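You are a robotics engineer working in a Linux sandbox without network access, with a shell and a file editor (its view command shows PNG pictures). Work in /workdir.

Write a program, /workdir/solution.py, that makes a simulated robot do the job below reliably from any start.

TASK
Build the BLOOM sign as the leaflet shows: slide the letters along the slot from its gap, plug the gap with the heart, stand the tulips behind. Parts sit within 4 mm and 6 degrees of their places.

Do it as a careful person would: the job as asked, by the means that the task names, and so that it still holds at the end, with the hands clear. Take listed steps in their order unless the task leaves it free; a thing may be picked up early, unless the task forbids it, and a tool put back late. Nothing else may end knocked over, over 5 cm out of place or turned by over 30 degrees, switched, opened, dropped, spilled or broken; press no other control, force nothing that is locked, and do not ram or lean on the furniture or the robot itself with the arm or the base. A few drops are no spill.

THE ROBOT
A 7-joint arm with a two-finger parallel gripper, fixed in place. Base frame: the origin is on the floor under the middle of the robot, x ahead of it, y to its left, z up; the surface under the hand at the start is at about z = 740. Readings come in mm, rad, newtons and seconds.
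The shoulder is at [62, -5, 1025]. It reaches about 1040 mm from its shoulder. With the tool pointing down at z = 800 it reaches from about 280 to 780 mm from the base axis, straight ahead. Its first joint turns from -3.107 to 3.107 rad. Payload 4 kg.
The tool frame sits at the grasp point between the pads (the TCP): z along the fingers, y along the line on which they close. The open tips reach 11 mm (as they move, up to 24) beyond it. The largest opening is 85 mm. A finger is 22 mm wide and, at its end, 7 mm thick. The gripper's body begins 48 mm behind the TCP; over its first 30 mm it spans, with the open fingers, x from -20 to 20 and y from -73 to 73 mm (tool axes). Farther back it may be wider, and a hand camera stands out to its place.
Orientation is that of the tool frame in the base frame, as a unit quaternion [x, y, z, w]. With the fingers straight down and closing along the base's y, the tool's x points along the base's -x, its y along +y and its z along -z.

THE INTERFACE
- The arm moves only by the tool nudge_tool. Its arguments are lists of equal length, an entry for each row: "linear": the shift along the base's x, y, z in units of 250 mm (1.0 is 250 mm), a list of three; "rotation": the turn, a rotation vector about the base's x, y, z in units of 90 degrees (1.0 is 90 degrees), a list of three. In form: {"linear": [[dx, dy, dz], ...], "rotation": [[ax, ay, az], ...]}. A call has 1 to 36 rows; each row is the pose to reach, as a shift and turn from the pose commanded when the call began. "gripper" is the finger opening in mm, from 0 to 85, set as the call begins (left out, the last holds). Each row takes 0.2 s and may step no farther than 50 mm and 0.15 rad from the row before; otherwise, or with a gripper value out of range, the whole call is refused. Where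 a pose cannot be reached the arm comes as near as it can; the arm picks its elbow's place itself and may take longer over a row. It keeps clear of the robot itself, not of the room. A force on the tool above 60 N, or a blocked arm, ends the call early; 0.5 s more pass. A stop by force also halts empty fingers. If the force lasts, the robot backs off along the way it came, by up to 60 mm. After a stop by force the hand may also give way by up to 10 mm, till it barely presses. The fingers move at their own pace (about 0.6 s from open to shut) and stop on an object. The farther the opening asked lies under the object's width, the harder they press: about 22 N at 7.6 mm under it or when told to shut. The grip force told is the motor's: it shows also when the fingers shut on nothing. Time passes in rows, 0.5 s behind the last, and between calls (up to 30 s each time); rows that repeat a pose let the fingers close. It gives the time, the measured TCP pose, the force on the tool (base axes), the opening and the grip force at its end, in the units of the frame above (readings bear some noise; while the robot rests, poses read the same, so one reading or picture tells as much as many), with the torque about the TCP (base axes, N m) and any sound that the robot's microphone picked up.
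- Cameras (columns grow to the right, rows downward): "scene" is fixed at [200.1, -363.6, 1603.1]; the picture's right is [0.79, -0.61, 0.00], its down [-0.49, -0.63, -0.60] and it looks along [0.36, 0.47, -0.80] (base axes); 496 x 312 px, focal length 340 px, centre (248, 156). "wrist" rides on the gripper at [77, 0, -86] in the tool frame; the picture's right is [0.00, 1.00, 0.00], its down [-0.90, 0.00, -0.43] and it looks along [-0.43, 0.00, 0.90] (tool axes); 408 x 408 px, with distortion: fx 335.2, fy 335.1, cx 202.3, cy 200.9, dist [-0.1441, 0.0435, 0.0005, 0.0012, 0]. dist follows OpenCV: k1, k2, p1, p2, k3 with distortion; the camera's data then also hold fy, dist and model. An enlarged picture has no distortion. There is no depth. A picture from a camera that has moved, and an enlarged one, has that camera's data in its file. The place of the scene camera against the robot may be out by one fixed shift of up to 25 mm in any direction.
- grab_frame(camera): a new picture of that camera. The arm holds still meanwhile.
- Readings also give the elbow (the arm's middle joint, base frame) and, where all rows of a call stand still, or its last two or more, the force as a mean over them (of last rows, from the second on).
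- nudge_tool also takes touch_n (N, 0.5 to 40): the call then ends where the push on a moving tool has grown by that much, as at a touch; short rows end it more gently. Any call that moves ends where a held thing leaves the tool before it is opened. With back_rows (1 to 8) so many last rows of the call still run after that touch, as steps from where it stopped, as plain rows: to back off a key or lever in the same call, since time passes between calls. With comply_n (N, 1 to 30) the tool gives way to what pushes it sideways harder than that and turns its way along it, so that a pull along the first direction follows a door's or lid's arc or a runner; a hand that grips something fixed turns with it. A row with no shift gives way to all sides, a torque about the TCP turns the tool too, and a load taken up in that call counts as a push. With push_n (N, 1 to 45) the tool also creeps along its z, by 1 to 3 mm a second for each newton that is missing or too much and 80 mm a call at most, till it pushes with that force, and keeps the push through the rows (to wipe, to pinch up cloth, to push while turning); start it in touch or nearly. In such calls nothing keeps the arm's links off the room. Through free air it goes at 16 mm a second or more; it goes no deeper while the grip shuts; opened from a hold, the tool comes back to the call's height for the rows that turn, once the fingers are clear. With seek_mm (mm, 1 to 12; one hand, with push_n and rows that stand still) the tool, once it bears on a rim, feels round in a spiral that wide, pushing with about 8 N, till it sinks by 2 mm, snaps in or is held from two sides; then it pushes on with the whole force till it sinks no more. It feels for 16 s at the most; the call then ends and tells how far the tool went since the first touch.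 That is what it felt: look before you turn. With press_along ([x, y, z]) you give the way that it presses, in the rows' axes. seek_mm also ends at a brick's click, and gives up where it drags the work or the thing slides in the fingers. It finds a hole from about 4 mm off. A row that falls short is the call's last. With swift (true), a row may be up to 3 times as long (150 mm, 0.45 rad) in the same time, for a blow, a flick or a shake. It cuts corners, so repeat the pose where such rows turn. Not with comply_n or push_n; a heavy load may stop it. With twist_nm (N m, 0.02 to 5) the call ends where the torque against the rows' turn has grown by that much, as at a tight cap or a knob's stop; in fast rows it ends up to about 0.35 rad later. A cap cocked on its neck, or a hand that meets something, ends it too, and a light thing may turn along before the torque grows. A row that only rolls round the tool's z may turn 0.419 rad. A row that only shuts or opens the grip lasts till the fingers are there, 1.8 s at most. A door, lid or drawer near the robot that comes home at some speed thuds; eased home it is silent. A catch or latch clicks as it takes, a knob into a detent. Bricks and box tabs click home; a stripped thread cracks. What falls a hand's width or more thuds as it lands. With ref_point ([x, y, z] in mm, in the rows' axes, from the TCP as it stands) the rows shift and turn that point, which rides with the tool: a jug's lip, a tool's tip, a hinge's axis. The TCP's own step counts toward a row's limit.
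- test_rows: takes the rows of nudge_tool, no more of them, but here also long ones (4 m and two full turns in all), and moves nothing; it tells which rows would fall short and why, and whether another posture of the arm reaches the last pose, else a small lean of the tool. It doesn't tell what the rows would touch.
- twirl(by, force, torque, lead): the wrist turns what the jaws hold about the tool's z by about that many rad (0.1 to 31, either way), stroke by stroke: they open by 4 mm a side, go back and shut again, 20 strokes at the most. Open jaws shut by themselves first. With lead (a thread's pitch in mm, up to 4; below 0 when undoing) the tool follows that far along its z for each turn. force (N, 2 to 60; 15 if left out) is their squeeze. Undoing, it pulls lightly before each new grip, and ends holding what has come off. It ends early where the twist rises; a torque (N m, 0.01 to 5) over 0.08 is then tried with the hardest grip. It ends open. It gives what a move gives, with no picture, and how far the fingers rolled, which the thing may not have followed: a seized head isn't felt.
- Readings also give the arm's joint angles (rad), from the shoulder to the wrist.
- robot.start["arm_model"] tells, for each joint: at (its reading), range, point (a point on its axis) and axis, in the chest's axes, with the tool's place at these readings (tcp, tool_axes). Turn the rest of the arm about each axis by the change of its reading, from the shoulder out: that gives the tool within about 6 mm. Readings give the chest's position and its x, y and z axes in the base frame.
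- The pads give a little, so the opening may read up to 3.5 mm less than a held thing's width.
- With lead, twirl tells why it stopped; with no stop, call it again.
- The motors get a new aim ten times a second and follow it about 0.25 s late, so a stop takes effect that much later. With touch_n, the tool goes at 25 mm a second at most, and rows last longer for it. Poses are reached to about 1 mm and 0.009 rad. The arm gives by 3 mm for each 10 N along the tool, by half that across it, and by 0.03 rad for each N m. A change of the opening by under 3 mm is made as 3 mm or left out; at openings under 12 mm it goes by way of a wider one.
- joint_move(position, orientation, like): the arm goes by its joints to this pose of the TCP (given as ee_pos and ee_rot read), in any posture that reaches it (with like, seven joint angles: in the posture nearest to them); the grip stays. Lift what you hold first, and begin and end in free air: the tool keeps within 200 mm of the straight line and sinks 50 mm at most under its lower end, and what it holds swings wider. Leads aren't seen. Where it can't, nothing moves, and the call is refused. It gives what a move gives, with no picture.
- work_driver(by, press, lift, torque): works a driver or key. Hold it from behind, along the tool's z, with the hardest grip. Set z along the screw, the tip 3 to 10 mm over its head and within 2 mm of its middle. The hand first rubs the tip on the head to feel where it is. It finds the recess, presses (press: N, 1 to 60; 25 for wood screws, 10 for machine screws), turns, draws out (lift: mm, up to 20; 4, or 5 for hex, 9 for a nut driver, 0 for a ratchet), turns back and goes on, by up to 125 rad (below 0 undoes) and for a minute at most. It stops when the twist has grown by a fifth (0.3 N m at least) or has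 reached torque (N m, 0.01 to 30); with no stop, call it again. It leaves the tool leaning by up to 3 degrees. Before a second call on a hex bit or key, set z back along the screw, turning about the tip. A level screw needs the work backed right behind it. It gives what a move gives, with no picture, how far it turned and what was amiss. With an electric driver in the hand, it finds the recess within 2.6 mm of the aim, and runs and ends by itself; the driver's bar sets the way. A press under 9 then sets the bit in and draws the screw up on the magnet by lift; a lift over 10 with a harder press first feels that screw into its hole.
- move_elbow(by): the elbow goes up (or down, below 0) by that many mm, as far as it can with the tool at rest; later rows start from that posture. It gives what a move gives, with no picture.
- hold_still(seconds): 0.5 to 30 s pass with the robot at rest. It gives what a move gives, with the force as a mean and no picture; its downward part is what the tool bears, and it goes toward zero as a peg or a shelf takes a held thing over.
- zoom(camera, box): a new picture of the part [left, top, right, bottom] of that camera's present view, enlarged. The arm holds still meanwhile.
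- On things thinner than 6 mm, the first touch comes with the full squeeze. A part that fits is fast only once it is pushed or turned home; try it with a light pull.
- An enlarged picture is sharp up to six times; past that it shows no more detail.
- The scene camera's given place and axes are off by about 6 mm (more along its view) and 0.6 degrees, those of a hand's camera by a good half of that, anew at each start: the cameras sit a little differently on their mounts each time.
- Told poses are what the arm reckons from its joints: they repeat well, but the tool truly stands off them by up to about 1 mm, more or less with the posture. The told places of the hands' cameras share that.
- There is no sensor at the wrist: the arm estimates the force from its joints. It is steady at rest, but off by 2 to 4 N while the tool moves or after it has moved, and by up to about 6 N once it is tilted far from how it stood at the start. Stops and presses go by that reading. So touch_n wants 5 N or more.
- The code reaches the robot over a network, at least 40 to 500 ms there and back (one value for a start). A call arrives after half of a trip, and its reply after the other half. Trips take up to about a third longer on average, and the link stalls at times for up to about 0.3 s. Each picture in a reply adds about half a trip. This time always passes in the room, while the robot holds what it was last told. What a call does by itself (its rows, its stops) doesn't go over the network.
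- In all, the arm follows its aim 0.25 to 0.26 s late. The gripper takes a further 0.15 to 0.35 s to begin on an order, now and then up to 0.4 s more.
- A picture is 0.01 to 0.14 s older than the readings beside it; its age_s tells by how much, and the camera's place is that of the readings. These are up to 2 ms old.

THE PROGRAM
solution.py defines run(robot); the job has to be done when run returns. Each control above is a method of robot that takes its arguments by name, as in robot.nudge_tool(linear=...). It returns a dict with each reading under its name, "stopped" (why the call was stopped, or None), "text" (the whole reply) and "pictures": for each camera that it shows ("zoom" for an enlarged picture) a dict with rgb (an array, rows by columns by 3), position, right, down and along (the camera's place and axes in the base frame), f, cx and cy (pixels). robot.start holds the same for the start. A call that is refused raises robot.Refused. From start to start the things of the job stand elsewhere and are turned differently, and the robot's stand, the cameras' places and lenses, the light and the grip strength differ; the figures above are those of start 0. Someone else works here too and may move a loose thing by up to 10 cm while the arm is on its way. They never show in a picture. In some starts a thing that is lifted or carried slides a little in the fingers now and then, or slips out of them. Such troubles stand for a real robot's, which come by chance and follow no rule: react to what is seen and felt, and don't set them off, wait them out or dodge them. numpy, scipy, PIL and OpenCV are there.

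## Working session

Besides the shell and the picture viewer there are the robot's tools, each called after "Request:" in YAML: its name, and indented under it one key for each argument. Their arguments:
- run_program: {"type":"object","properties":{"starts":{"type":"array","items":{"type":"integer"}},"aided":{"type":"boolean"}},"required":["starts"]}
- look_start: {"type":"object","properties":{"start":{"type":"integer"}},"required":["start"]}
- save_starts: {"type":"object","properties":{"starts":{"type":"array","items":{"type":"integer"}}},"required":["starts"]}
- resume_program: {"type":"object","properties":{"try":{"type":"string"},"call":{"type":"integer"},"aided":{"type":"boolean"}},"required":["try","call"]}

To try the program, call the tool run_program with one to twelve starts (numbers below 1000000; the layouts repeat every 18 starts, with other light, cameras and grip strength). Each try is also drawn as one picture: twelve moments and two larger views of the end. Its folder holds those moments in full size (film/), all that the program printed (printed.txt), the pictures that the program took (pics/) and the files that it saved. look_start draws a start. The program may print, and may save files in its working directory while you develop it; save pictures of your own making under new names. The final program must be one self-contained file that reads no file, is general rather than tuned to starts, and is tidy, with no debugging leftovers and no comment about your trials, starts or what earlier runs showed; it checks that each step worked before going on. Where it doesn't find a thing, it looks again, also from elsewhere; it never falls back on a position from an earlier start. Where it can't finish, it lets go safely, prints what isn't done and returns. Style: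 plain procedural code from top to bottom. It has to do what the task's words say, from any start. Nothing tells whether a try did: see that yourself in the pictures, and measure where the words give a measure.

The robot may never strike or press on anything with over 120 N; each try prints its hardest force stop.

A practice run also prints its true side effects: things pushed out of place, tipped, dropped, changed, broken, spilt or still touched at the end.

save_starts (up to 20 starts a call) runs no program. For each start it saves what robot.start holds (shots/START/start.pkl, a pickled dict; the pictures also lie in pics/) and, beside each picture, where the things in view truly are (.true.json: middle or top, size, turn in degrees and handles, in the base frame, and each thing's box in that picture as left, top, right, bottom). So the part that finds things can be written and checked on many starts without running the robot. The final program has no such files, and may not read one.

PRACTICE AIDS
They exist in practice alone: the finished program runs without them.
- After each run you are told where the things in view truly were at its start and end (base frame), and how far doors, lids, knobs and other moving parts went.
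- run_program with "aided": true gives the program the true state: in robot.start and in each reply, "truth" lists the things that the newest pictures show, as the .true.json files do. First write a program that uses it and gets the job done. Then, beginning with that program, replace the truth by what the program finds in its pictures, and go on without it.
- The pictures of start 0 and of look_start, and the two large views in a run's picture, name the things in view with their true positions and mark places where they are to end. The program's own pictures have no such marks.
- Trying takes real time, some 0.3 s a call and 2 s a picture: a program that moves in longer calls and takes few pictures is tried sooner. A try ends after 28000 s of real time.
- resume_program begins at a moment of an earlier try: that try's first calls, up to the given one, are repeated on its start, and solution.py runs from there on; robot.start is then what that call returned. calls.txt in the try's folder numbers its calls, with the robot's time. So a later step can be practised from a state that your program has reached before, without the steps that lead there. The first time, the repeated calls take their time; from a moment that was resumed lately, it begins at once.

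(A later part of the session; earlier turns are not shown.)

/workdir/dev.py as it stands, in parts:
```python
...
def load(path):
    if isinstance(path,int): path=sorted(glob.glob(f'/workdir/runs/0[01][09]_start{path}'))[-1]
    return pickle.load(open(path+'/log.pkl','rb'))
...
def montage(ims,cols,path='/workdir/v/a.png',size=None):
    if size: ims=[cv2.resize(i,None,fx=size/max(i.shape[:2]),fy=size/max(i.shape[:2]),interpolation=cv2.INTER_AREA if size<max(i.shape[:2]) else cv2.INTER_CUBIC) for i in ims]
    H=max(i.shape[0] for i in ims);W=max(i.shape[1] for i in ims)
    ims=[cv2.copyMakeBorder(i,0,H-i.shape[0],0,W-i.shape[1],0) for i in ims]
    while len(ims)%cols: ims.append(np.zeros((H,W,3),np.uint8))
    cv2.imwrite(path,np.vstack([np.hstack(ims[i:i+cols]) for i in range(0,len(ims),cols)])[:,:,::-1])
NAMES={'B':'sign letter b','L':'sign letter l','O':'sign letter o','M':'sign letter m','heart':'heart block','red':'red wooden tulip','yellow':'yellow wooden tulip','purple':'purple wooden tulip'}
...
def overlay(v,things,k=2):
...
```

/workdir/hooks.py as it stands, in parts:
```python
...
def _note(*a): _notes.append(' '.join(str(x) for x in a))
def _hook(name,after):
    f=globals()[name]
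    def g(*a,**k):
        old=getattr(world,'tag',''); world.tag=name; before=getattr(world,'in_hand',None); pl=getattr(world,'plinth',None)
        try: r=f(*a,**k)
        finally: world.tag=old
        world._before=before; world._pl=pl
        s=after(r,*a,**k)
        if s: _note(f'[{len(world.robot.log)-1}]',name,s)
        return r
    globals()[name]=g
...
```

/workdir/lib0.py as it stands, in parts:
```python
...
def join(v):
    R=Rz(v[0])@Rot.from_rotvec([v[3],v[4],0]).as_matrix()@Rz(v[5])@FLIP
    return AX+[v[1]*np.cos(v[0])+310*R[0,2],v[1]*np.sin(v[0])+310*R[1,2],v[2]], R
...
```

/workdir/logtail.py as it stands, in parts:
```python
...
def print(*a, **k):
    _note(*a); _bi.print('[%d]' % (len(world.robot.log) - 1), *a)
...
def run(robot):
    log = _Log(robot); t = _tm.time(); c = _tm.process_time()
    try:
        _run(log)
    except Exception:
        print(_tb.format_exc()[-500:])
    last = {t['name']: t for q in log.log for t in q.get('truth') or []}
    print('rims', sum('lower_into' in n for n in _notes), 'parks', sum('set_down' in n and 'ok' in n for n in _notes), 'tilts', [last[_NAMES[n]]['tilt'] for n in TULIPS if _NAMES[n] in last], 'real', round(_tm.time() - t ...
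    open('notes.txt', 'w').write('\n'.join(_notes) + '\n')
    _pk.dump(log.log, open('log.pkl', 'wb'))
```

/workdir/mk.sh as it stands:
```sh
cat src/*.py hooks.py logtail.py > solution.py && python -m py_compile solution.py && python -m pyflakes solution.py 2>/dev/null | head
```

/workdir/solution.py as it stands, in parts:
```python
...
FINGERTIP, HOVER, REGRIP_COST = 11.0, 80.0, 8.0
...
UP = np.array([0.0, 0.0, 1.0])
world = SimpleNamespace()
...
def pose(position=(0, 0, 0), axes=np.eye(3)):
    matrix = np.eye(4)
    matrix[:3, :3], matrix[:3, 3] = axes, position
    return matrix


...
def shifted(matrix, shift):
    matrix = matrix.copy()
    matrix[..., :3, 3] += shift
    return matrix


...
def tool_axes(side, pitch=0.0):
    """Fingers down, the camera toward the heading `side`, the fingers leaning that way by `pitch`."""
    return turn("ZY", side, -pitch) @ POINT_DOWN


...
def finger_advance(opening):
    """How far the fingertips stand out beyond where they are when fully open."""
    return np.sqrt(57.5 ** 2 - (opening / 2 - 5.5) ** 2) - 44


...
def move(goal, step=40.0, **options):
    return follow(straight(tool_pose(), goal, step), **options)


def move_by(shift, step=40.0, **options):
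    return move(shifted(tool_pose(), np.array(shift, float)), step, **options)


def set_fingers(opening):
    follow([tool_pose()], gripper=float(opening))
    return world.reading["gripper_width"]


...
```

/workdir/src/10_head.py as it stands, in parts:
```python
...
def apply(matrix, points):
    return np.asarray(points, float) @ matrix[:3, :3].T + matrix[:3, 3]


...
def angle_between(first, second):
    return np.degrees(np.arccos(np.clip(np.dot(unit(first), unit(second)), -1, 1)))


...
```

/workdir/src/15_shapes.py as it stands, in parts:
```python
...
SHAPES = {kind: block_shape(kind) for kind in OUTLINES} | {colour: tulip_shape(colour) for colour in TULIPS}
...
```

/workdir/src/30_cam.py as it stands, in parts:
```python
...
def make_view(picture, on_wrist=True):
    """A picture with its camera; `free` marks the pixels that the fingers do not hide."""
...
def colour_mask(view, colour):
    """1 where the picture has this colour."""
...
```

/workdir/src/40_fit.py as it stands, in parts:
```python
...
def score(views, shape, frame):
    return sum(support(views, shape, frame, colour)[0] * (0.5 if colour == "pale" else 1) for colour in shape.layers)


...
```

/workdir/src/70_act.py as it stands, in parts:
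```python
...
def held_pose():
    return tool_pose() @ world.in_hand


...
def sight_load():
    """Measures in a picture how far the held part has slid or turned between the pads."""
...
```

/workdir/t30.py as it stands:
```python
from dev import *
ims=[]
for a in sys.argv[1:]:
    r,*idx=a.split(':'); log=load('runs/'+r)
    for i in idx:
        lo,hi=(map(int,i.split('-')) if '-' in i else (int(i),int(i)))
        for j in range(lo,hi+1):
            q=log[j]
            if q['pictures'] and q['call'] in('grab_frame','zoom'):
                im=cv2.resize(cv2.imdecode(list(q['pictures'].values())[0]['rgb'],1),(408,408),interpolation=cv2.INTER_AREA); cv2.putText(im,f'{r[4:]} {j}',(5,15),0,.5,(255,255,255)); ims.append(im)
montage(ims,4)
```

View /workdir/v/a.png

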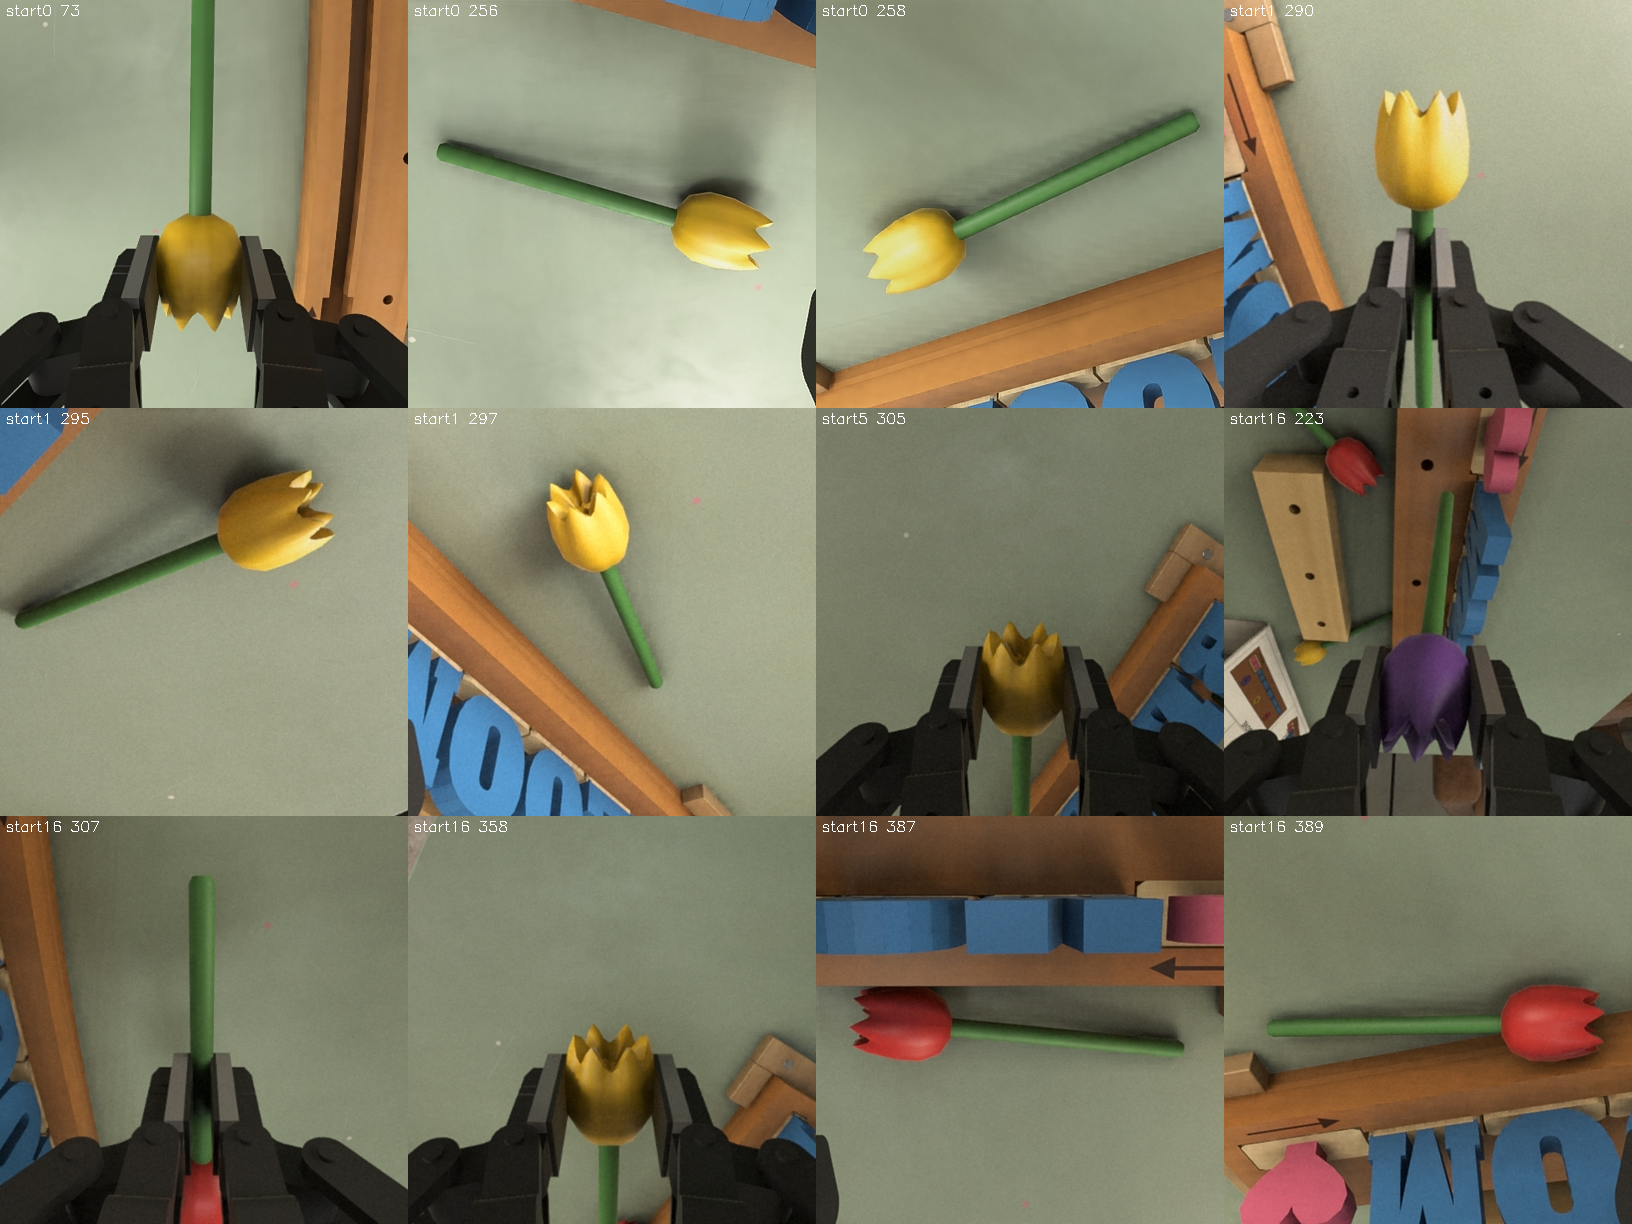

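```bash
cd /workdir; python t30.py 015_start3:100-103 015_start9:147-150; python - <<'EOF'
from dev import *
for r,i in (('3',103),('9',150),('16',389)):
    log=load('runs/015_start'+r)
    for t in log[i]['truth']: print(r,{k:v for k,v in t.items() if k not in('box',)})
    print(log[i-1]['ee_pos'],log[i-1]['ee_rot'])
EOF
```

```text
3 {'name': 'sign letter b', 'centre': [500.0, -309.0, 794.0], 'size': [56.0, 24.0, 84.0], 'yaw': -135.0, 'tilt': 0, 'foot_top_z': [752.0, 836.0]}
3 {'name': 'sign letter l', 'centre': [242.0, -508.0, 770.0], 'size': [56.0, 24.0, 84.0], 'yaw': 39.0, 'tilt': 61, 'foot_top_z': [740.0, 801.0]}
3 {'name': 'sign letter o', 'centre': [676.0, -90.0, 781.0], 'size': [56.0, 24.0, 83.0], 'yaw': -125.0, 'tilt': 0, 'foot_top_z': [740.0, 823.0]}
3 {'name': 'sign letter o', 'centre': [514.0, -191.0, 781.0], 'size': [56.0, 24.0, 83.0], 'yaw': -52.0, 'tilt': 0, 'foot_top_z': [740.0, 823.0]}
3 {'name': 'sign letter m', 'centre': [428.0, -682.0, 782.0], 'size': [56.0, 24.0, 84.0], 'yaw': -131.0, 'tilt': 0, 'foot_top_z': [740.0, 824.0]}
3 {'name': 'heart block', 'centre': [661.0, -251.0, 771.0], 'size': [62.0, 24.0, 62.0], 'yaw': 119.0, 'tilt': 0, 'foot_top_z': [740.0, 801.0]}
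3 {'name': 'red wooden tulip', 'centre': [417.0, -576.0, 818.0], 'size': [32.0, 32.0, 144.0], 'yaw': -128.0, 'tilt': 2, 'foot_top_z': [745.0, 891.0]}
3 {'name': 'yellow wooden tulip', 'centre': [361.0, -249.0, 751.0], 'size': [32.0, 32.0, 144.0], 'yaw': 73.0, 'tilt': 84, 'foot_top_z': [722.0, 780.0]}
3 {'name': 'purple wooden tulip', 'centre': [460.0, -521.0, 818.0], 'size': [32.0, 32.0, 144.0], 'yaw': -128.0, 'tilt': 2, 'foot_top_z': [745.0, 891.0]}
3 {'name': 'slotted sign plinth', 'centre': [411.0, -424.0, 755.0], 'size': [372.0, 90.0, 30.0], 'yaw': -135.0, 'tilt': 0, 'foot_top_z': [740.0, 770.0]}
3 {'name': 'drying block', 'centre': [459.0, -518.0, 755.0], 'size': [200.0, 50.0, 30.0], 'yaw': -128.0, 'tilt': 0, 'foot_top_z': [740.0, 770.0]}
[294.9, -465.8, 903.2] [0.909, 0.376, -0.165, 0.067]
9 {'name': 'sign letter b', 'centre': [571.0, 85.0, 794.0], 'size': [56.0, 24.0, 84.0], 'yaw': -90.0, 'tilt': 0, 'foot_top_z': [752.0, 836.0]}
9 {'name': 'sign letter l', 'centre': [572.0, 29.0, 794.0], 'size': [56.0, 24.0, 84.0], 'yaw': -90.0, 'tilt': 0, 'foot_top_z': [752.0, 836.0]}
9 {'name': 'sign letter o', 'centre': [512.0, 14.0, 765.0], 'size': [56.0, 24.0, 83.0], 'yaw': -93.0, 'tilt': 69, 'foot_top_z': [740.0, 791.0]}
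9 {'name': 'sign letter o', 'centre': [590.0, 268.0, 781.0], 'size': [56.0, 24.0, 83.0], 'yaw': 127.0, 'tilt': 0, 'foot_top_z': [740.0, 823.0]}
9 {'name': 'sign letter m', 'centre': [726.0, -296.0, 782.0], 'size': [56.0, 24.0, 84.0], 'yaw': -71.0, 'tilt': 0, 'foot_top_z': [740.0, 824.0]}
9 {'name': 'heart block', 'centre': [672.0, 221.0, 771.0], 'size': [62.0, 24.0, 62.0], 'yaw': -153.0, 'tilt': 0, 'foot_top_z': [740.0, 801.0]}
9 {'name': 'red wooden tulip', 'centre': [710.0, -200.0, 756.0], 'size': [32.0, 32.0, 144.0], 'yaw': 103.0, 'tilt': 90, 'foot_top_z': [740.0, 772.0]}
9 {'name': 'yellow wooden tulip', 'centre': [711.0, 64.0, 751.0], 'size': [32.0, 32.0, 144.0], 'yaw': -69.0, 'tilt': 84, 'foot_top_z': [722.0, 780.0]}
9 {'name': 'purple wooden tulip', 'centre': [712.0, -61.0, 818.0], 'size': [32.0, 32.0, 144.0], 'yaw': -90.0, 'tilt': 2, 'foot_top_z': [745.0, 891.0]}
9 {'name': 'slotted sign plinth', 'centre': [590.0, -59.0, 755.0], 'size': [372.0, 90.0, 30.0], 'yaw': -90.0, 'tilt': 0, 'foot_top_z': [740.0, 770.0]}
9 {'name': 'drying block', 'centre': [710.0, -60.0, 755.0], 'size': [200.0, 50.0, 30.0], 'yaw': -90.0, 'tilt': 0, 'foot_top_z': [740.0, 770.0]}
[521.6, -54.4, 903.0] [0.698, -0.695, -0.122, -0.125]
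16 {'name': 'sign letter b', 'centre': [572.0, 285.0, 794.0], 'size': [56.0, 24.0, 84.0], 'yaw': -90.0, 'tilt': 0, 'foot_top_z': [752.0, 836.0]}
16 {'name': 'sign letter l', 'centre': [571.0, 229.0, 794.0], 'size': [56.0, 24.0, 84.0], 'yaw': -90.0, 'tilt': 0, 'foot_top_z': [752.0, 836.0]}
16 {'name': 'sign letter o', 'centre': [571.0, 173.0, 793.0], 'size': [56.0, 24.0, 83.0], 'yaw': -90.0, 'tilt': 0, 'foot_top_z': [752.0, 835.0]}
16 {'name': 'sign letter o', 'centre': [572.0, 117.0, 793.0], 'size': [56.0, 24.0, 83.0], 'yaw': -90.0, 'tilt': 0, 'foot_top_z': [752.0, 835.0]}
16 {'name': 'sign letter m', 'centre': [572.0, 62.0, 794.0], 'size': [56.0, 24.0, 84.0], 'yaw': -90.0, 'tilt': 0, 'foot_top_z': [752.0, 836.0]}
16 {'name': 'heart block', 'centre': [572.0, 1.0, 783.0], 'size': [62.0, 24.0, 62.0], 'yaw': 90.0, 'tilt': 0, 'foot_top_z': [752.0, 813.0]}
16 {'name': 'red wooden tulip', 'centre': [520.0, 75.0, 751.0], 'size': [32.0, 32.0, 144.0], 'yaw': 169.0, 'tilt': 84, 'foot_top_z': [722.0, 780.0]}
16 {'name': 'yellow wooden tulip', 'centre': [613.0, 141.0, 820.0], 'size': [32.0, 32.0, 144.0], 'yaw': -168.0, 'tilt': 0, 'foot_top_z': [748.0, 892.0]}
16 {'name': 'purple wooden tulip', 'centre': [614.0, 29.0, 820.0], 'size': [32.0, 32.0, 144.0], 'yaw': -167.0, 'tilt': 0, 'foot_top_z': [748.0, 892.0]}
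16 {'name': 'slotted sign plinth', 'centre': [590.0, 141.0, 755.0], 'size': [372.0, 90.0, 30.0], 'yaw': -90.0, 'tilt': 0, 'foot_top_z': [740.0, 770.0]}
16 {'name': 'drying block', 'centre': [710.0, 140.0, 755.0], 'size': [200.0, 50.0, 30.0], 'yaw': -90.0, 'tilt': 0, 'foot_top_z': [740.0, 770.0]}
[444.6, 87.1, 871.9] [0.127, 0.976, -0.023, 0.176]
```

View /workdir/v/a.png

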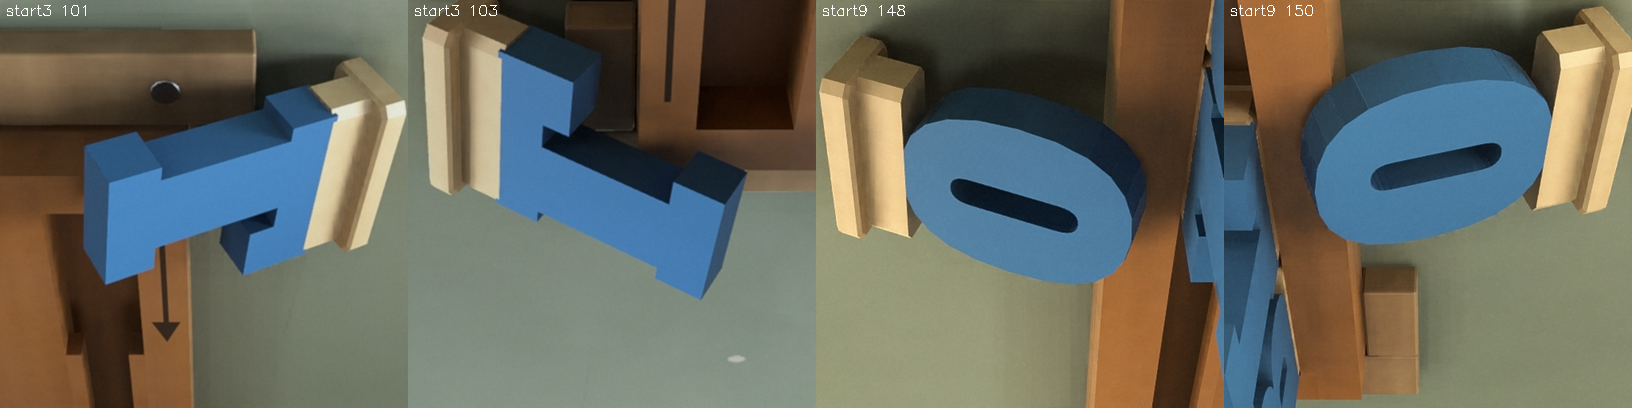

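```bash
cd /workdir; cat > tst1.py <<'EOF'

def run(robot):
    world.robot, world.reading, world.held = robot, robot.start, None
    print([k for k in robot.start])
    def where():
        r = robot.grab_frame(camera="wrist")
        print([(t['centre'], t['yaw'], t['tilt']) for t in r['truth'] if 'red' in t['name']], world.reading['ee_pos'], world.reading['force'])
    axes = tool_axes(180, -15)
    tips = FINGERTIP + finger_advance(0)
    point = np.array([524., 126, 772])
    tool = pose(point - tips * axes[:, 2], axes)
    set_fingers(0)
    move(shifted(tool, 130 * UP)); move(shifted(tool, 20 * UP)); where()
    move_by(-28 * UP, 5, touch_n=5); where()
    for _ in range(4):
        move_by((-15, 0, 0), 5); where()
    move_by(60 * UP); where()
EOF
cat src/*.py tst1.py > solution.py
```

```text
(no output)
```

Request:
resume_program:
  try: "015_start16"
  call: 388
  aided: true

```text
start 16: the program ran to its end; ended at 956 s after 16 calls; force stops 0; side effects: none; picture: runs/016_start16/film.png
truly, at the start (base frame, mm): sign letter b middle [466.0, -266.0, 782.0], turned -100.0 degrees; sign letter l middle [473.0, -65.0, 782.0], turned -120.0 degrees; sign letter o middle [495.0, 480.0, 781.0], turned 92.0 degrees; sign letter o middle [550.0, 377.0, 781.0], turned 29.0 degrees; sign letter m middle [782.0, -121.0, 782.0], turned -104.0 degrees; heart block middle [657.0, 415.0, 771.0], turned 75.0 degrees; red wooden tulip middle [703.0, 3.0, 751.0], turned -135.0 degrees; yellow wooden tulip middle [697.0, 258.0, 751.0], turned 124.0 degrees; purple wooden tulip middle [712.0, 139.0, 818.0], turned -90.0 degrees
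truly, at the end (base frame, mm): sign letter b middle [572.0, 285.0, 794.0], turned -90.0 degrees; sign letter l middle [571.0, 229.0, 794.0], turned -90.0 degrees; sign letter o middle [571.0, 173.0, 793.0], turned -90.0 degrees; sign letter o middle [572.0, 117.0, 793.0], turned -90.0 degrees; sign letter m middle [572.0, 62.0, 794.0], turned -90.0 degrees; heart block middle [572.0, 1.0, 783.0], turned 90.0 degrees; red wooden tulip middle [519.0, 75.0, 751.0], turned 168.0 degrees; yellow wooden tulip middle [613.0, 141.0, 820.0], turned -168.0 degrees; purple wooden tulip middle [614.0, 29.0, 820.0], turned -167.0 degrees; slotted sign plinth middle [590.0, 141.0, 755.0], turned -90.0 degrees; drying block middle [710.0, 140.0, 755.0], turned -90.0 degrees
['stopped', 'text', 'time_s', 'ee_pos', 'ee_rot', 'force', 'ft_torque', 'gripper_width', 'grasp_force', 'joint angles', 'elbow', "joints allow a turn about the tool's z of", 'chest position', 'chest axes', 'truth', 'pictures', 'arm_model']
[([520.0, 75.0, 751.0], 169.0, 84)] [518.2, 126.2, 816.5] [-0.9, 0.1, 0.8]
[([519.0, 75.0, 751.0], 168.0, 84)] [518.2, 126.2, 794.4] [0.4, 1.1, -0.1]
[([519.0, 75.0, 751.0], 168.0, 84)] [502.9, 125.5, 793.9] [-1.8, -1.4, -0.5]
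[([519.0, 75.0, 751.0], 168.0, 84)] [487.8, 126.1, 794.0] [-0.5, 0.8, 1.4]
[([519.0, 75.0, 751.0], 168.0, 84)] [473.3, 126.1, 794.9] [-1.6, -0.2, 0.0]
[([519.0, 75.0, 751.0], 168.0, 84)] [457.8, 125.7, 793.9] [-1.2, 1.2, 1.3]
[([519.0, 75.0, 751.0], 168.0, 84)] [457.6, 125.7, 854.4] [-1.2, 0.2, -0.6]
```

```bash
cd /workdir; cat > tst1.py <<'EOF'

def run(robot):
    world.robot, world.reading, world.held = robot, robot.start, None
    def where():
        r = robot.grab_frame(camera="wrist")
        print([(t['centre'], t['yaw'], t['tilt']) for t in r['truth'] if 'red' in t['name']], world.reading['ee_pos'], world.reading['force'], world.reading['stopped'])
    axes = tool_axes(180, -15)
    tips = FINGERTIP + finger_advance(0)
    point = np.array([530., 126, 772])
    tool = pose(point - tips * axes[:, 2], axes)
    set_fingers(0)
    move(shifted(tool, 130 * UP)); move(shifted(tool, 20 * UP)); where()
    move_by(-28 * UP, 5, touch_n=5); where()
    for _ in range(4):
        move_by((-15, 0, 0), 3, push_n=6, press_along=[0, 0, -1]); where()
    move_by(60 * UP); where()
EOF
cat src/*.py tst1.py > solution.py
```

```text
(no output)
```

Request:
resume_program:
  try: "015_start16"
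  call: 388
  aided: true

```text
start 16: the program ran to its end; ended at 958 s after 16 calls; force stops 0; side effects: none; picture: runs/017_start16/film.png
truly, at the start (base frame, mm): sign letter b middle [466.0, -266.0, 782.0], turned -100.0 degrees; sign letter l middle [473.0, -65.0, 782.0], turned -120.0 degrees; sign letter o middle [495.0, 480.0, 781.0], turned 92.0 degrees; sign letter o middle [550.0, 377.0, 781.0], turned 29.0 degrees; sign letter m middle [782.0, -121.0, 782.0], turned -104.0 degrees; heart block middle [657.0, 415.0, 771.0], turned 75.0 degrees; red wooden tulip middle [703.0, 3.0, 751.0], turned -135.0 degrees; yellow wooden tulip middle [697.0, 258.0, 751.0], turned 124.0 degrees; purple wooden tulip middle [712.0, 139.0, 818.0], turned -90.0 degrees
truly, at the end (base frame, mm): sign letter b middle [572.0, 285.0, 794.0], turned -90.0 degrees; sign letter l middle [571.0, 229.0, 794.0], turned -90.0 degrees; sign letter o middle [571.0, 173.0, 793.0], turned -90.0 degrees; sign letter o middle [572.0, 117.0, 793.0], turned -90.0 degrees; sign letter m middle [572.0, 62.0, 794.0], turned -90.0 degrees; heart block middle [572.0, 1.0, 783.0], turned 90.0 degrees; red wooden tulip middle [501.0, 75.0, 750.0], turned 7.0 degrees; yellow wooden tulip middle [613.0, 141.0, 820.0], turned -168.0 degrees; purple wooden tulip middle [614.0, 29.0, 820.0], turned -167.0 degrees; slotted sign plinth middle [590.0, 141.0, 755.0], turned -90.0 degrees; drying block middle [710.0, 140.0, 755.0], turned -90.0 degrees
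[([520.0, 75.0, 751.0], 169.0, 84)] [522.6, 126.0, 814.6] [-1.1, -0.5, 1.0] None
[([519.0, 75.0, 753.0], 169.0, 86)] [523.9, 126.2, 795.9] [0.7, 0.1, 0.7] stopped in row 6: the force on the tool changed by as much as was asked; the commanded pose now lies on the row's line, as far along as the tool got
[([513.0, 75.0, 751.0], 164.0, 84)] [508.7, 126.7, 794.1] [-0.8, 0.0, 6.6] None
[([508.0, 75.0, 751.0], 89.0, 84)] [493.7, 126.9, 792.7] [-1.5, 0.6, 3.8] None
[([503.0, 75.0, 751.0], 11.0, 84)] [477.6, 126.2, 789.7] [-2.1, -0.5, 3.0] None
[([501.0, 75.0, 750.0], 7.0, 85)] [463.3, 125.1, 782.1] [-2.1, 0.2, -0.1] None
[([501.0, 75.0, 750.0], 7.0, 85)] [462.8, 126.0, 842.4] [-0.3, 0.6, -0.4] None
```

```bash
cd /workdir; sed -i 's/move_by((-15, 0, 0), 3, push_n=6/move_by((0, -10, 0), 3, push_n=6/; s/axes = tool_axes(180, -15)/axes = tool_axes(180, -10)/; s/\[530., 126, 772\]/[524., 126, 772]/' tst1.py; cat src/*.py tst1.py > solution.py
```

```text
(no output)
```

Request:
resume_program:
  try: "015_start16"
  call: 388
  aided: true

```text
start 16: the program ran to its end; ended at 956 s after 16 calls; force stops 0; side effects: none; picture: runs/018_start16/film.png
truly, at the start (base frame, mm): sign letter b middle [466.0, -266.0, 782.0], turned -100.0 degrees; sign letter l middle [473.0, -65.0, 782.0], turned -120.0 degrees; sign letter o middle [495.0, 480.0, 781.0], turned 92.0 degrees; sign letter o middle [550.0, 377.0, 781.0], turned 29.0 degrees; sign letter m middle [782.0, -121.0, 782.0], turned -104.0 degrees; heart block middle [657.0, 415.0, 771.0], turned 75.0 degrees; red wooden tulip middle [703.0, 3.0, 751.0], turned -135.0 degrees; yellow wooden tulip middle [697.0, 258.0, 751.0], turned 124.0 degrees; purple wooden tulip middle [712.0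, 139.0, 818.0], turned -90.0 degrees
truly, at the end (base frame, mm): sign letter b middle [572.0, 285.0, 794.0], turned -90.0 degrees; sign letter l middle [571.0, 229.0, 794.0], turned -90.0 degrees; sign letter o middle [571.0, 173.0, 793.0], turned -90.0 degrees; sign letter o middle [572.0, 117.0, 793.0], turned -90.0 degrees; sign letter m middle [572.0, 62.0, 794.0], turned -90.0 degrees; heart block middle [572.0, 1.0, 783.0], turned 90.0 degrees; red wooden tulip middle [523.0, 46.0, 751.0], turned 170.0 degrees; yellow wooden tulip middle [614.0, 141.0, 820.0], turned -168.0 degrees; purple wooden tulip middle [614.0, 29.0, 820.0], turned -167.0 degrees; slotted sign plinth middle [590.0, 141.0, 755.0], turned -90.0 degrees; drying block middle [710.0, 140.0, 755.0], turned -90.0 degrees
[([520.0, 75.0, 751.0], 169.0, 84)] [520.0, 126.5, 816.2] [-0.9, -0.1, -0.4] None
[([520.0, 75.0, 751.0], 169.0, 84)] [520.2, 126.4, 794.4] [0.2, -0.5, 0.7] stopped in row 6: the force on the tool changed by as much as was asked; the commanded pose now lies on the row's line, as far along as the tool got
[([521.0, 70.0, 751.0], 169.0, 84)] [521.1, 119.4, 794.2] [-2.6, 1.7, 6.5] None
[([522.0, 62.0, 751.0], 169.0, 84)] [520.9, 107.6, 794.2] [-1.4, 3.1, 7.1] None
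[([523.0, 57.0, 751.0], 169.0, 84)] [520.2, 98.4, 794.3] [-4.0, 3.7, 5.9] None
[([523.0, 47.0, 751.0], 170.0, 84)] [520.5, 88.7, 794.2] [-2.3, 3.9, 8.1] None
[([523.0, 46.0, 751.0], 170.0, 84)] [519.9, 86.2, 851.9] [-1.1, 0.1, -0.7] None
```

```bash
cd /workdir; python - <<'EOF'
s=open('hooks.py').read()
s=s.replace("def _hook(name,after):","""_snaps=[]
def _snap(name,a):
    import copy
    w={k:v for k,v in vars(world).items() if k not in('robot','overview','reading')}
    w['parts']=[SimpleNamespace(**{k:v for k,v in vars(p).items() if k not in('shape',)}) for p in world.parts]
    ix=lambda p: next((i for i,q in enumerate(world.parts) if q is p),None)
    w['held']=ix(world.held)
    _snaps.append((len(world.robot.log),name,copy.deepcopy(w),ix(a[0]) if a else None))
def _hook(name,after):""")
s=s.replace("        try: r=f(*a,**k)","        if name in('sight_load','inspect','take_hold','take_stock','confirm','sight_tip'): _snap(name,a)\n        try: r=f(*a,**k)")
open('hooks.py','w').write(s)
s=open('logtail.py').read()
s=s.replace("    _pk.dump(log.log,","    _pk.dump(_snaps, open('snaps.pkl', 'wb'))\n    _pk.dump(log.log,")
open('logtail.py','w').write(s)
open('dev.py','a').write('''
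def restore(log,snap):
    """puts the world as it was at a snapshot; returns the part that was the argument"""
    import copy
    i,name,w,arg=copy.deepcopy(snap); vars(world).update(w)
    for p in world.parts: p.shape=SHAPES[p.name]
    world.held=None if w['held'] is None else world.parts[w['held']]
    world.reading=next(q for q in log[:i][::-1] if 'ee_pos' in q)
    return None if arg is None else world.parts[arg]
def view_at(log,j):
    world.reading=next(q for q in log[:j+1][::-1] if 'ee_pos' in q); q=log[j]
    p=list(q['pictures'].values())[0]; v=make_view(dict(p,rgb=cv2.imdecode(p['rgb'],1)),q['kw'].get('camera')=='wrist'); v.index=j; v.truth=q.get('truth'); return v
def snaps_of(run): return load('/workdir/runs/'+run),pickle.load(open(f'/workdir/runs/{run}/snaps.pkl','rb'))
''')
EOF
cat > rp.py <<'EOF'
import sys,glob,pickle,os,cv2
path='/workdir/runs/'+sys.argv[1]; LOG=pickle.load(open(path+'/log.pkl','rb'))
exec(''.join(open(f).read() for f in sorted(glob.glob('/workdir/src/*.py'))+['/workdir/hooks.py','/workdir/logtail.py']))
def dec(q): return dict(q,pictures={k:dict(p,rgb=cv2.imdecode(p['rgb'],1)) for k,p in q['pictures'].items()})
class Fake:
    class Refused(Exception): pass
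    start=dec(LOG[0]); i=0
    def __getattr__(s,name):
        def call(**kw):
            s.i+=1; q=LOG[s.i]; assert q['call']==name,(s.i,name,q['call']); return dec(q)
        return call
os.makedirs('/tmp/rp'+sys.argv[1],exist_ok=True); os.chdir('/tmp/rp'+sys.argv[1]); run(Fake()); os.system(f'cp snaps.pkl {path}/')
EOF
time ( (for s in 0 3 5; do python rp.py 015_start$s | tail -n 3 | cut -c1-150; done > /tmp/a.txt 2>&1) & (for s in 1 9 16; do python rp.py 015_start$s | tail -n 3 | cut -c1-150; done > /tmp/b.txt 2>&1); wait ); cat /tmp/a.txt /tmp/b.txt
```

```text
IndexError: list index out of range

[355] rims 1 parks 2 tilts [1, 85, 3] real 108
IndexError: list index out of range

[103] rims 1 parks 0 tilts [2, 84, 2] real 61
[46] Setback: the B has left the fingers
[337] The sign is built.
[337] rims 3 parks 1 tilts [0, 0, 0] real 111
IndexError: list index out of range

[297] rims 2 parks 1 tilts [0, 84, 84] real 135
IndexError: list index out of range

[150] rims 0 parks 0 tilts [90, 84, 2] real 72
IndexError: list index out of range

[389] rims 1 parks 3 tilts [84, 0, 0] real 161
real	6m12.123s
user	10m42.477s
sys	0m7.601s
```

```bash
cd /workdir; cat > t31.py <<'EOF'
exec(open("dev.py").read())
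ims=[]
for r in sys.argv[1:]:
    log,S=snaps_of(r)
    for sn in S:
        if sn[1]!='sight_load': continue
        restore(log,sn)
        if world.held.shape.kind!='tulip': continue
        v=view_at(log,sn[0]); look=lambda: v
        before=held_pose(); sight_load(); after=held_pose()
        t=[t for t in v.truth if t['name']==NAMES[world.held.name]][0]
        f=lambda p: f"{(apply(p,[0,0,72])-t['centre']).round(1)} {angle_between(p[:3,2],UP)-t['tilt']:.1f} {score([v],world.held.shape,p):.0f}"
        print(r[4:],sn[0],world.held.name,world.grip.final,world.grip.point[2],'prior',f(before),'fit',f(after))
        im=overlay(v,[(world.held.shape,after)],1); m=colour_mask(v,'green')>0; im[m]=im[m]*.5+(0,127,127); m=colour_mask(v,world.held.name)>0; im[m]=im[m]*.5+(127,127,127); ims.append(im)
montage(ims,6,size=300)
EOF
python t31.py 015_start0 015_start1 015_start5 015_start16
```

```text
start0 73 yellow False 124.0 prior [ 0.1 -0.   0.8] 0.4 1412 fit [ 0.6 -1.8 -9.4] -9.5 1499
start0 245 purple True 124.0 prior [-0.1  0.9  0.2] -1.0 1093 fit [ 0.6  2.2 -0.5] 0.5 1149
start0 322 red False 82.0 prior [-0.6  1.7 -0.4] -0.9 1464 fit [-0.4  1.8 -1.1] -0.9 1478
start0 340 red True 124.0 prior [-0.1 -0.2  0.8] 0.1 1035 fit [0.7 1.1 0.6] 1.3 1122
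start1 268 red True 124.0 prior [-1.3  0.1  0.8] 0.3 951 fit [0.8 1.  1.6] 2.6 1009
start1 290 yellow False 82.0 prior [-1.3 -0.5 -0.3] 0.4 461 fit [-2.8 -2.8  5.3] 42.8 633
start5 248 red True 124.0 prior [-0.9  1.4 -0.3] 0.3 1003 fit [-0.2  2.2 -1.7] 1.1 1043
start5 277 purple True 124.0 prior [-0.4  1.   0. ] 0.3 947 fit [-0.1  2.5 -2. ] 1.3 995
start5 305 yellow False 124.0 prior [ 0.5  0.5 -1. ] -0.5 972 fit [ -1.8   2.9 -11.4] -16.3 1022
start5 323 yellow True 124.0 prior [-0.3  1.1 -0.4] 0.2 887 fit [ 0.   1.9 -0.9] 0.9 905
start16 223 purple True 124.0 prior [ 4.4 -0.4 -0.5] -5.7 705 fit [  8.1 -51.9  51. ] 82.9 925
start16 261 purple False 82.0 prior [-0.  -0.3 -0.2] 0.1 307 fit [-0.9 -0.8 -0.9] 0.8 458
start16 279 purple True 124.0 prior [-0.7  0.2  0.9] -0.9 984 fit [-0.8  2.   0.9] 1.2 1023
start16 307 red False 68.0 prior [-0.6  0.3 -0.2] 0.1 492 fit [-0.8  0.2  7. ] -13.9 658
start16 358 yellow False 124.0 prior [0.6 0.5 0.1] 0.2 1111 fit [-1.1  1.7 -9.1] -10.7 1164
start16 376 yellow True 124.0 prior [-0.5  1.   0.3] 0.2 1131 fit [-1.4  1.6  0.3] 0.6 1174
```

View /workdir/v/a.png

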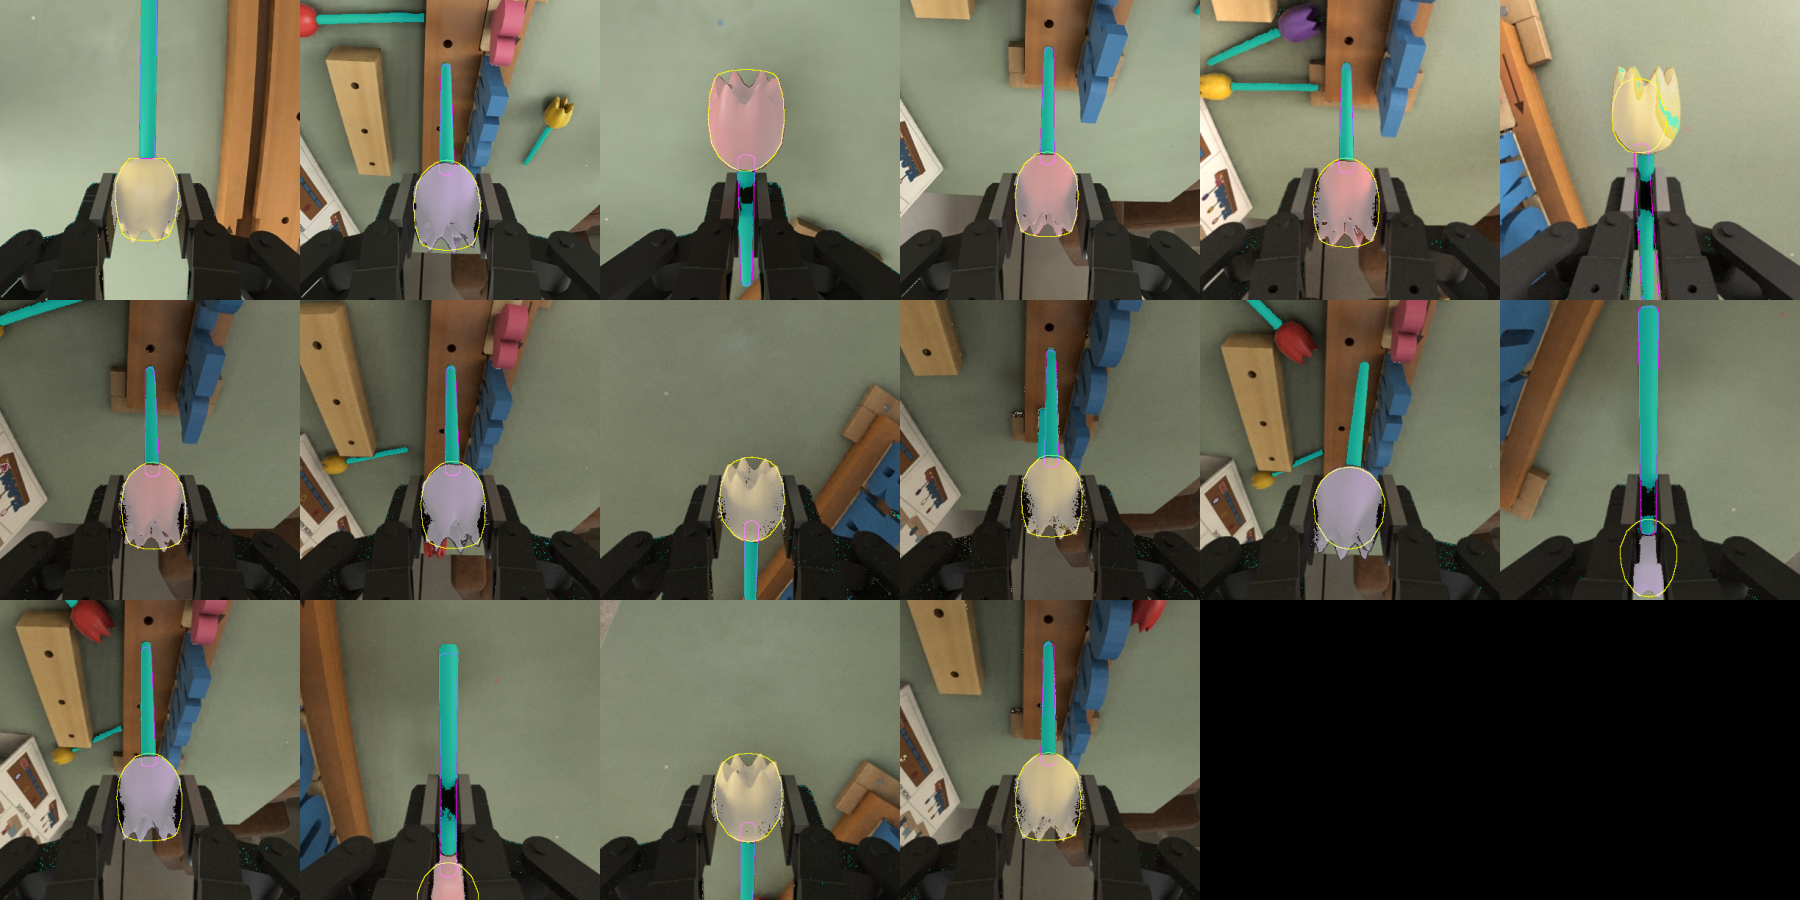

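```bash
cd /workdir; cat > t32.py <<'EOF'
exec(open("dev.py").read())
ims=[]
for r,idx in (('015_start0',(256,258)),('015_start1',(290,295,297))):
    log,S=snaps_of(r); restore(log,S[-1]); print(world.gains)
    for j in idx:
        v=view_at(log,j); m=colour_mask(v,'yellow')>0
        n,l,st,_=cv2.connectedComponentsWithStats(m.astype('u1')); k=1+st[1:,4].argmax(); x,y,w,h=st[k,:4]
        y0=y+h//2; print(j,v.rgb.shape,[tuple(int(c) for c in v.rgb[y0,xx]) for xx in np.linspace(x-8,x+w+25,12).astype(int).clip(0,v.rgb.shape[1]-1)])
        im=v.rgb.copy(); im[m]=im[m]*.5; im[v.rgb.max(2)>=250]//=np.array([1,2,1],'u1'); ims.append(im)
montage(ims,5,size=360)
EOF
python t32.py
```

```text
[0.95 1.   1.07]
256 (408, 408, 3) [(163, 194, 147), (149, 120, 32), (183, 143, 32), (186, 148, 39), (181, 143, 38), (177, 139, 38), (183, 142, 39), (183, 144, 40), (196, 156, 44), (238, 229, 180), (190, 199, 172), (196, 206, 178)]
258 (408, 408, 3) [(211, 208, 141), (230, 226, 135), (229, 225, 132), (228, 227, 160), (229, 228, 171), (228, 216, 117), (227, 195, 74), (200, 158, 36), (166, 130, 31), (101, 105, 84), (112, 119, 99), (116, 122, 101)]
[0.94 1.1  1.24]
290 (408, 408, 3) [(164, 166, 140), (174, 130, 48), (171, 132, 45), (201, 154, 49), (229, 188, 63), (233, 191, 68), (232, 191, 68), (237, 220, 123), (233, 223, 145), (235, 222, 152), (168, 168, 140), (168, 171, 145)]
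295 (408, 408, 3) [(100, 103, 87), (133, 87, 25), (141, 96, 26), (141, 103, 29), (152, 112, 34), (162, 118, 36), (147, 107, 31), (148, 108, 37), (163, 128, 57), (164, 156, 118), (157, 158, 133), (163, 165, 138)]
297 (408, 408, 3) [(103, 96, 80), (157, 116, 51), (214, 160, 48), (195, 144, 39), (255, 233, 110), (255, 243, 144), (254, 228, 102), (254, 240, 117), (255, 237, 108), (144, 138, 104), (148, 150, 122), (157, 157, 129)]
```

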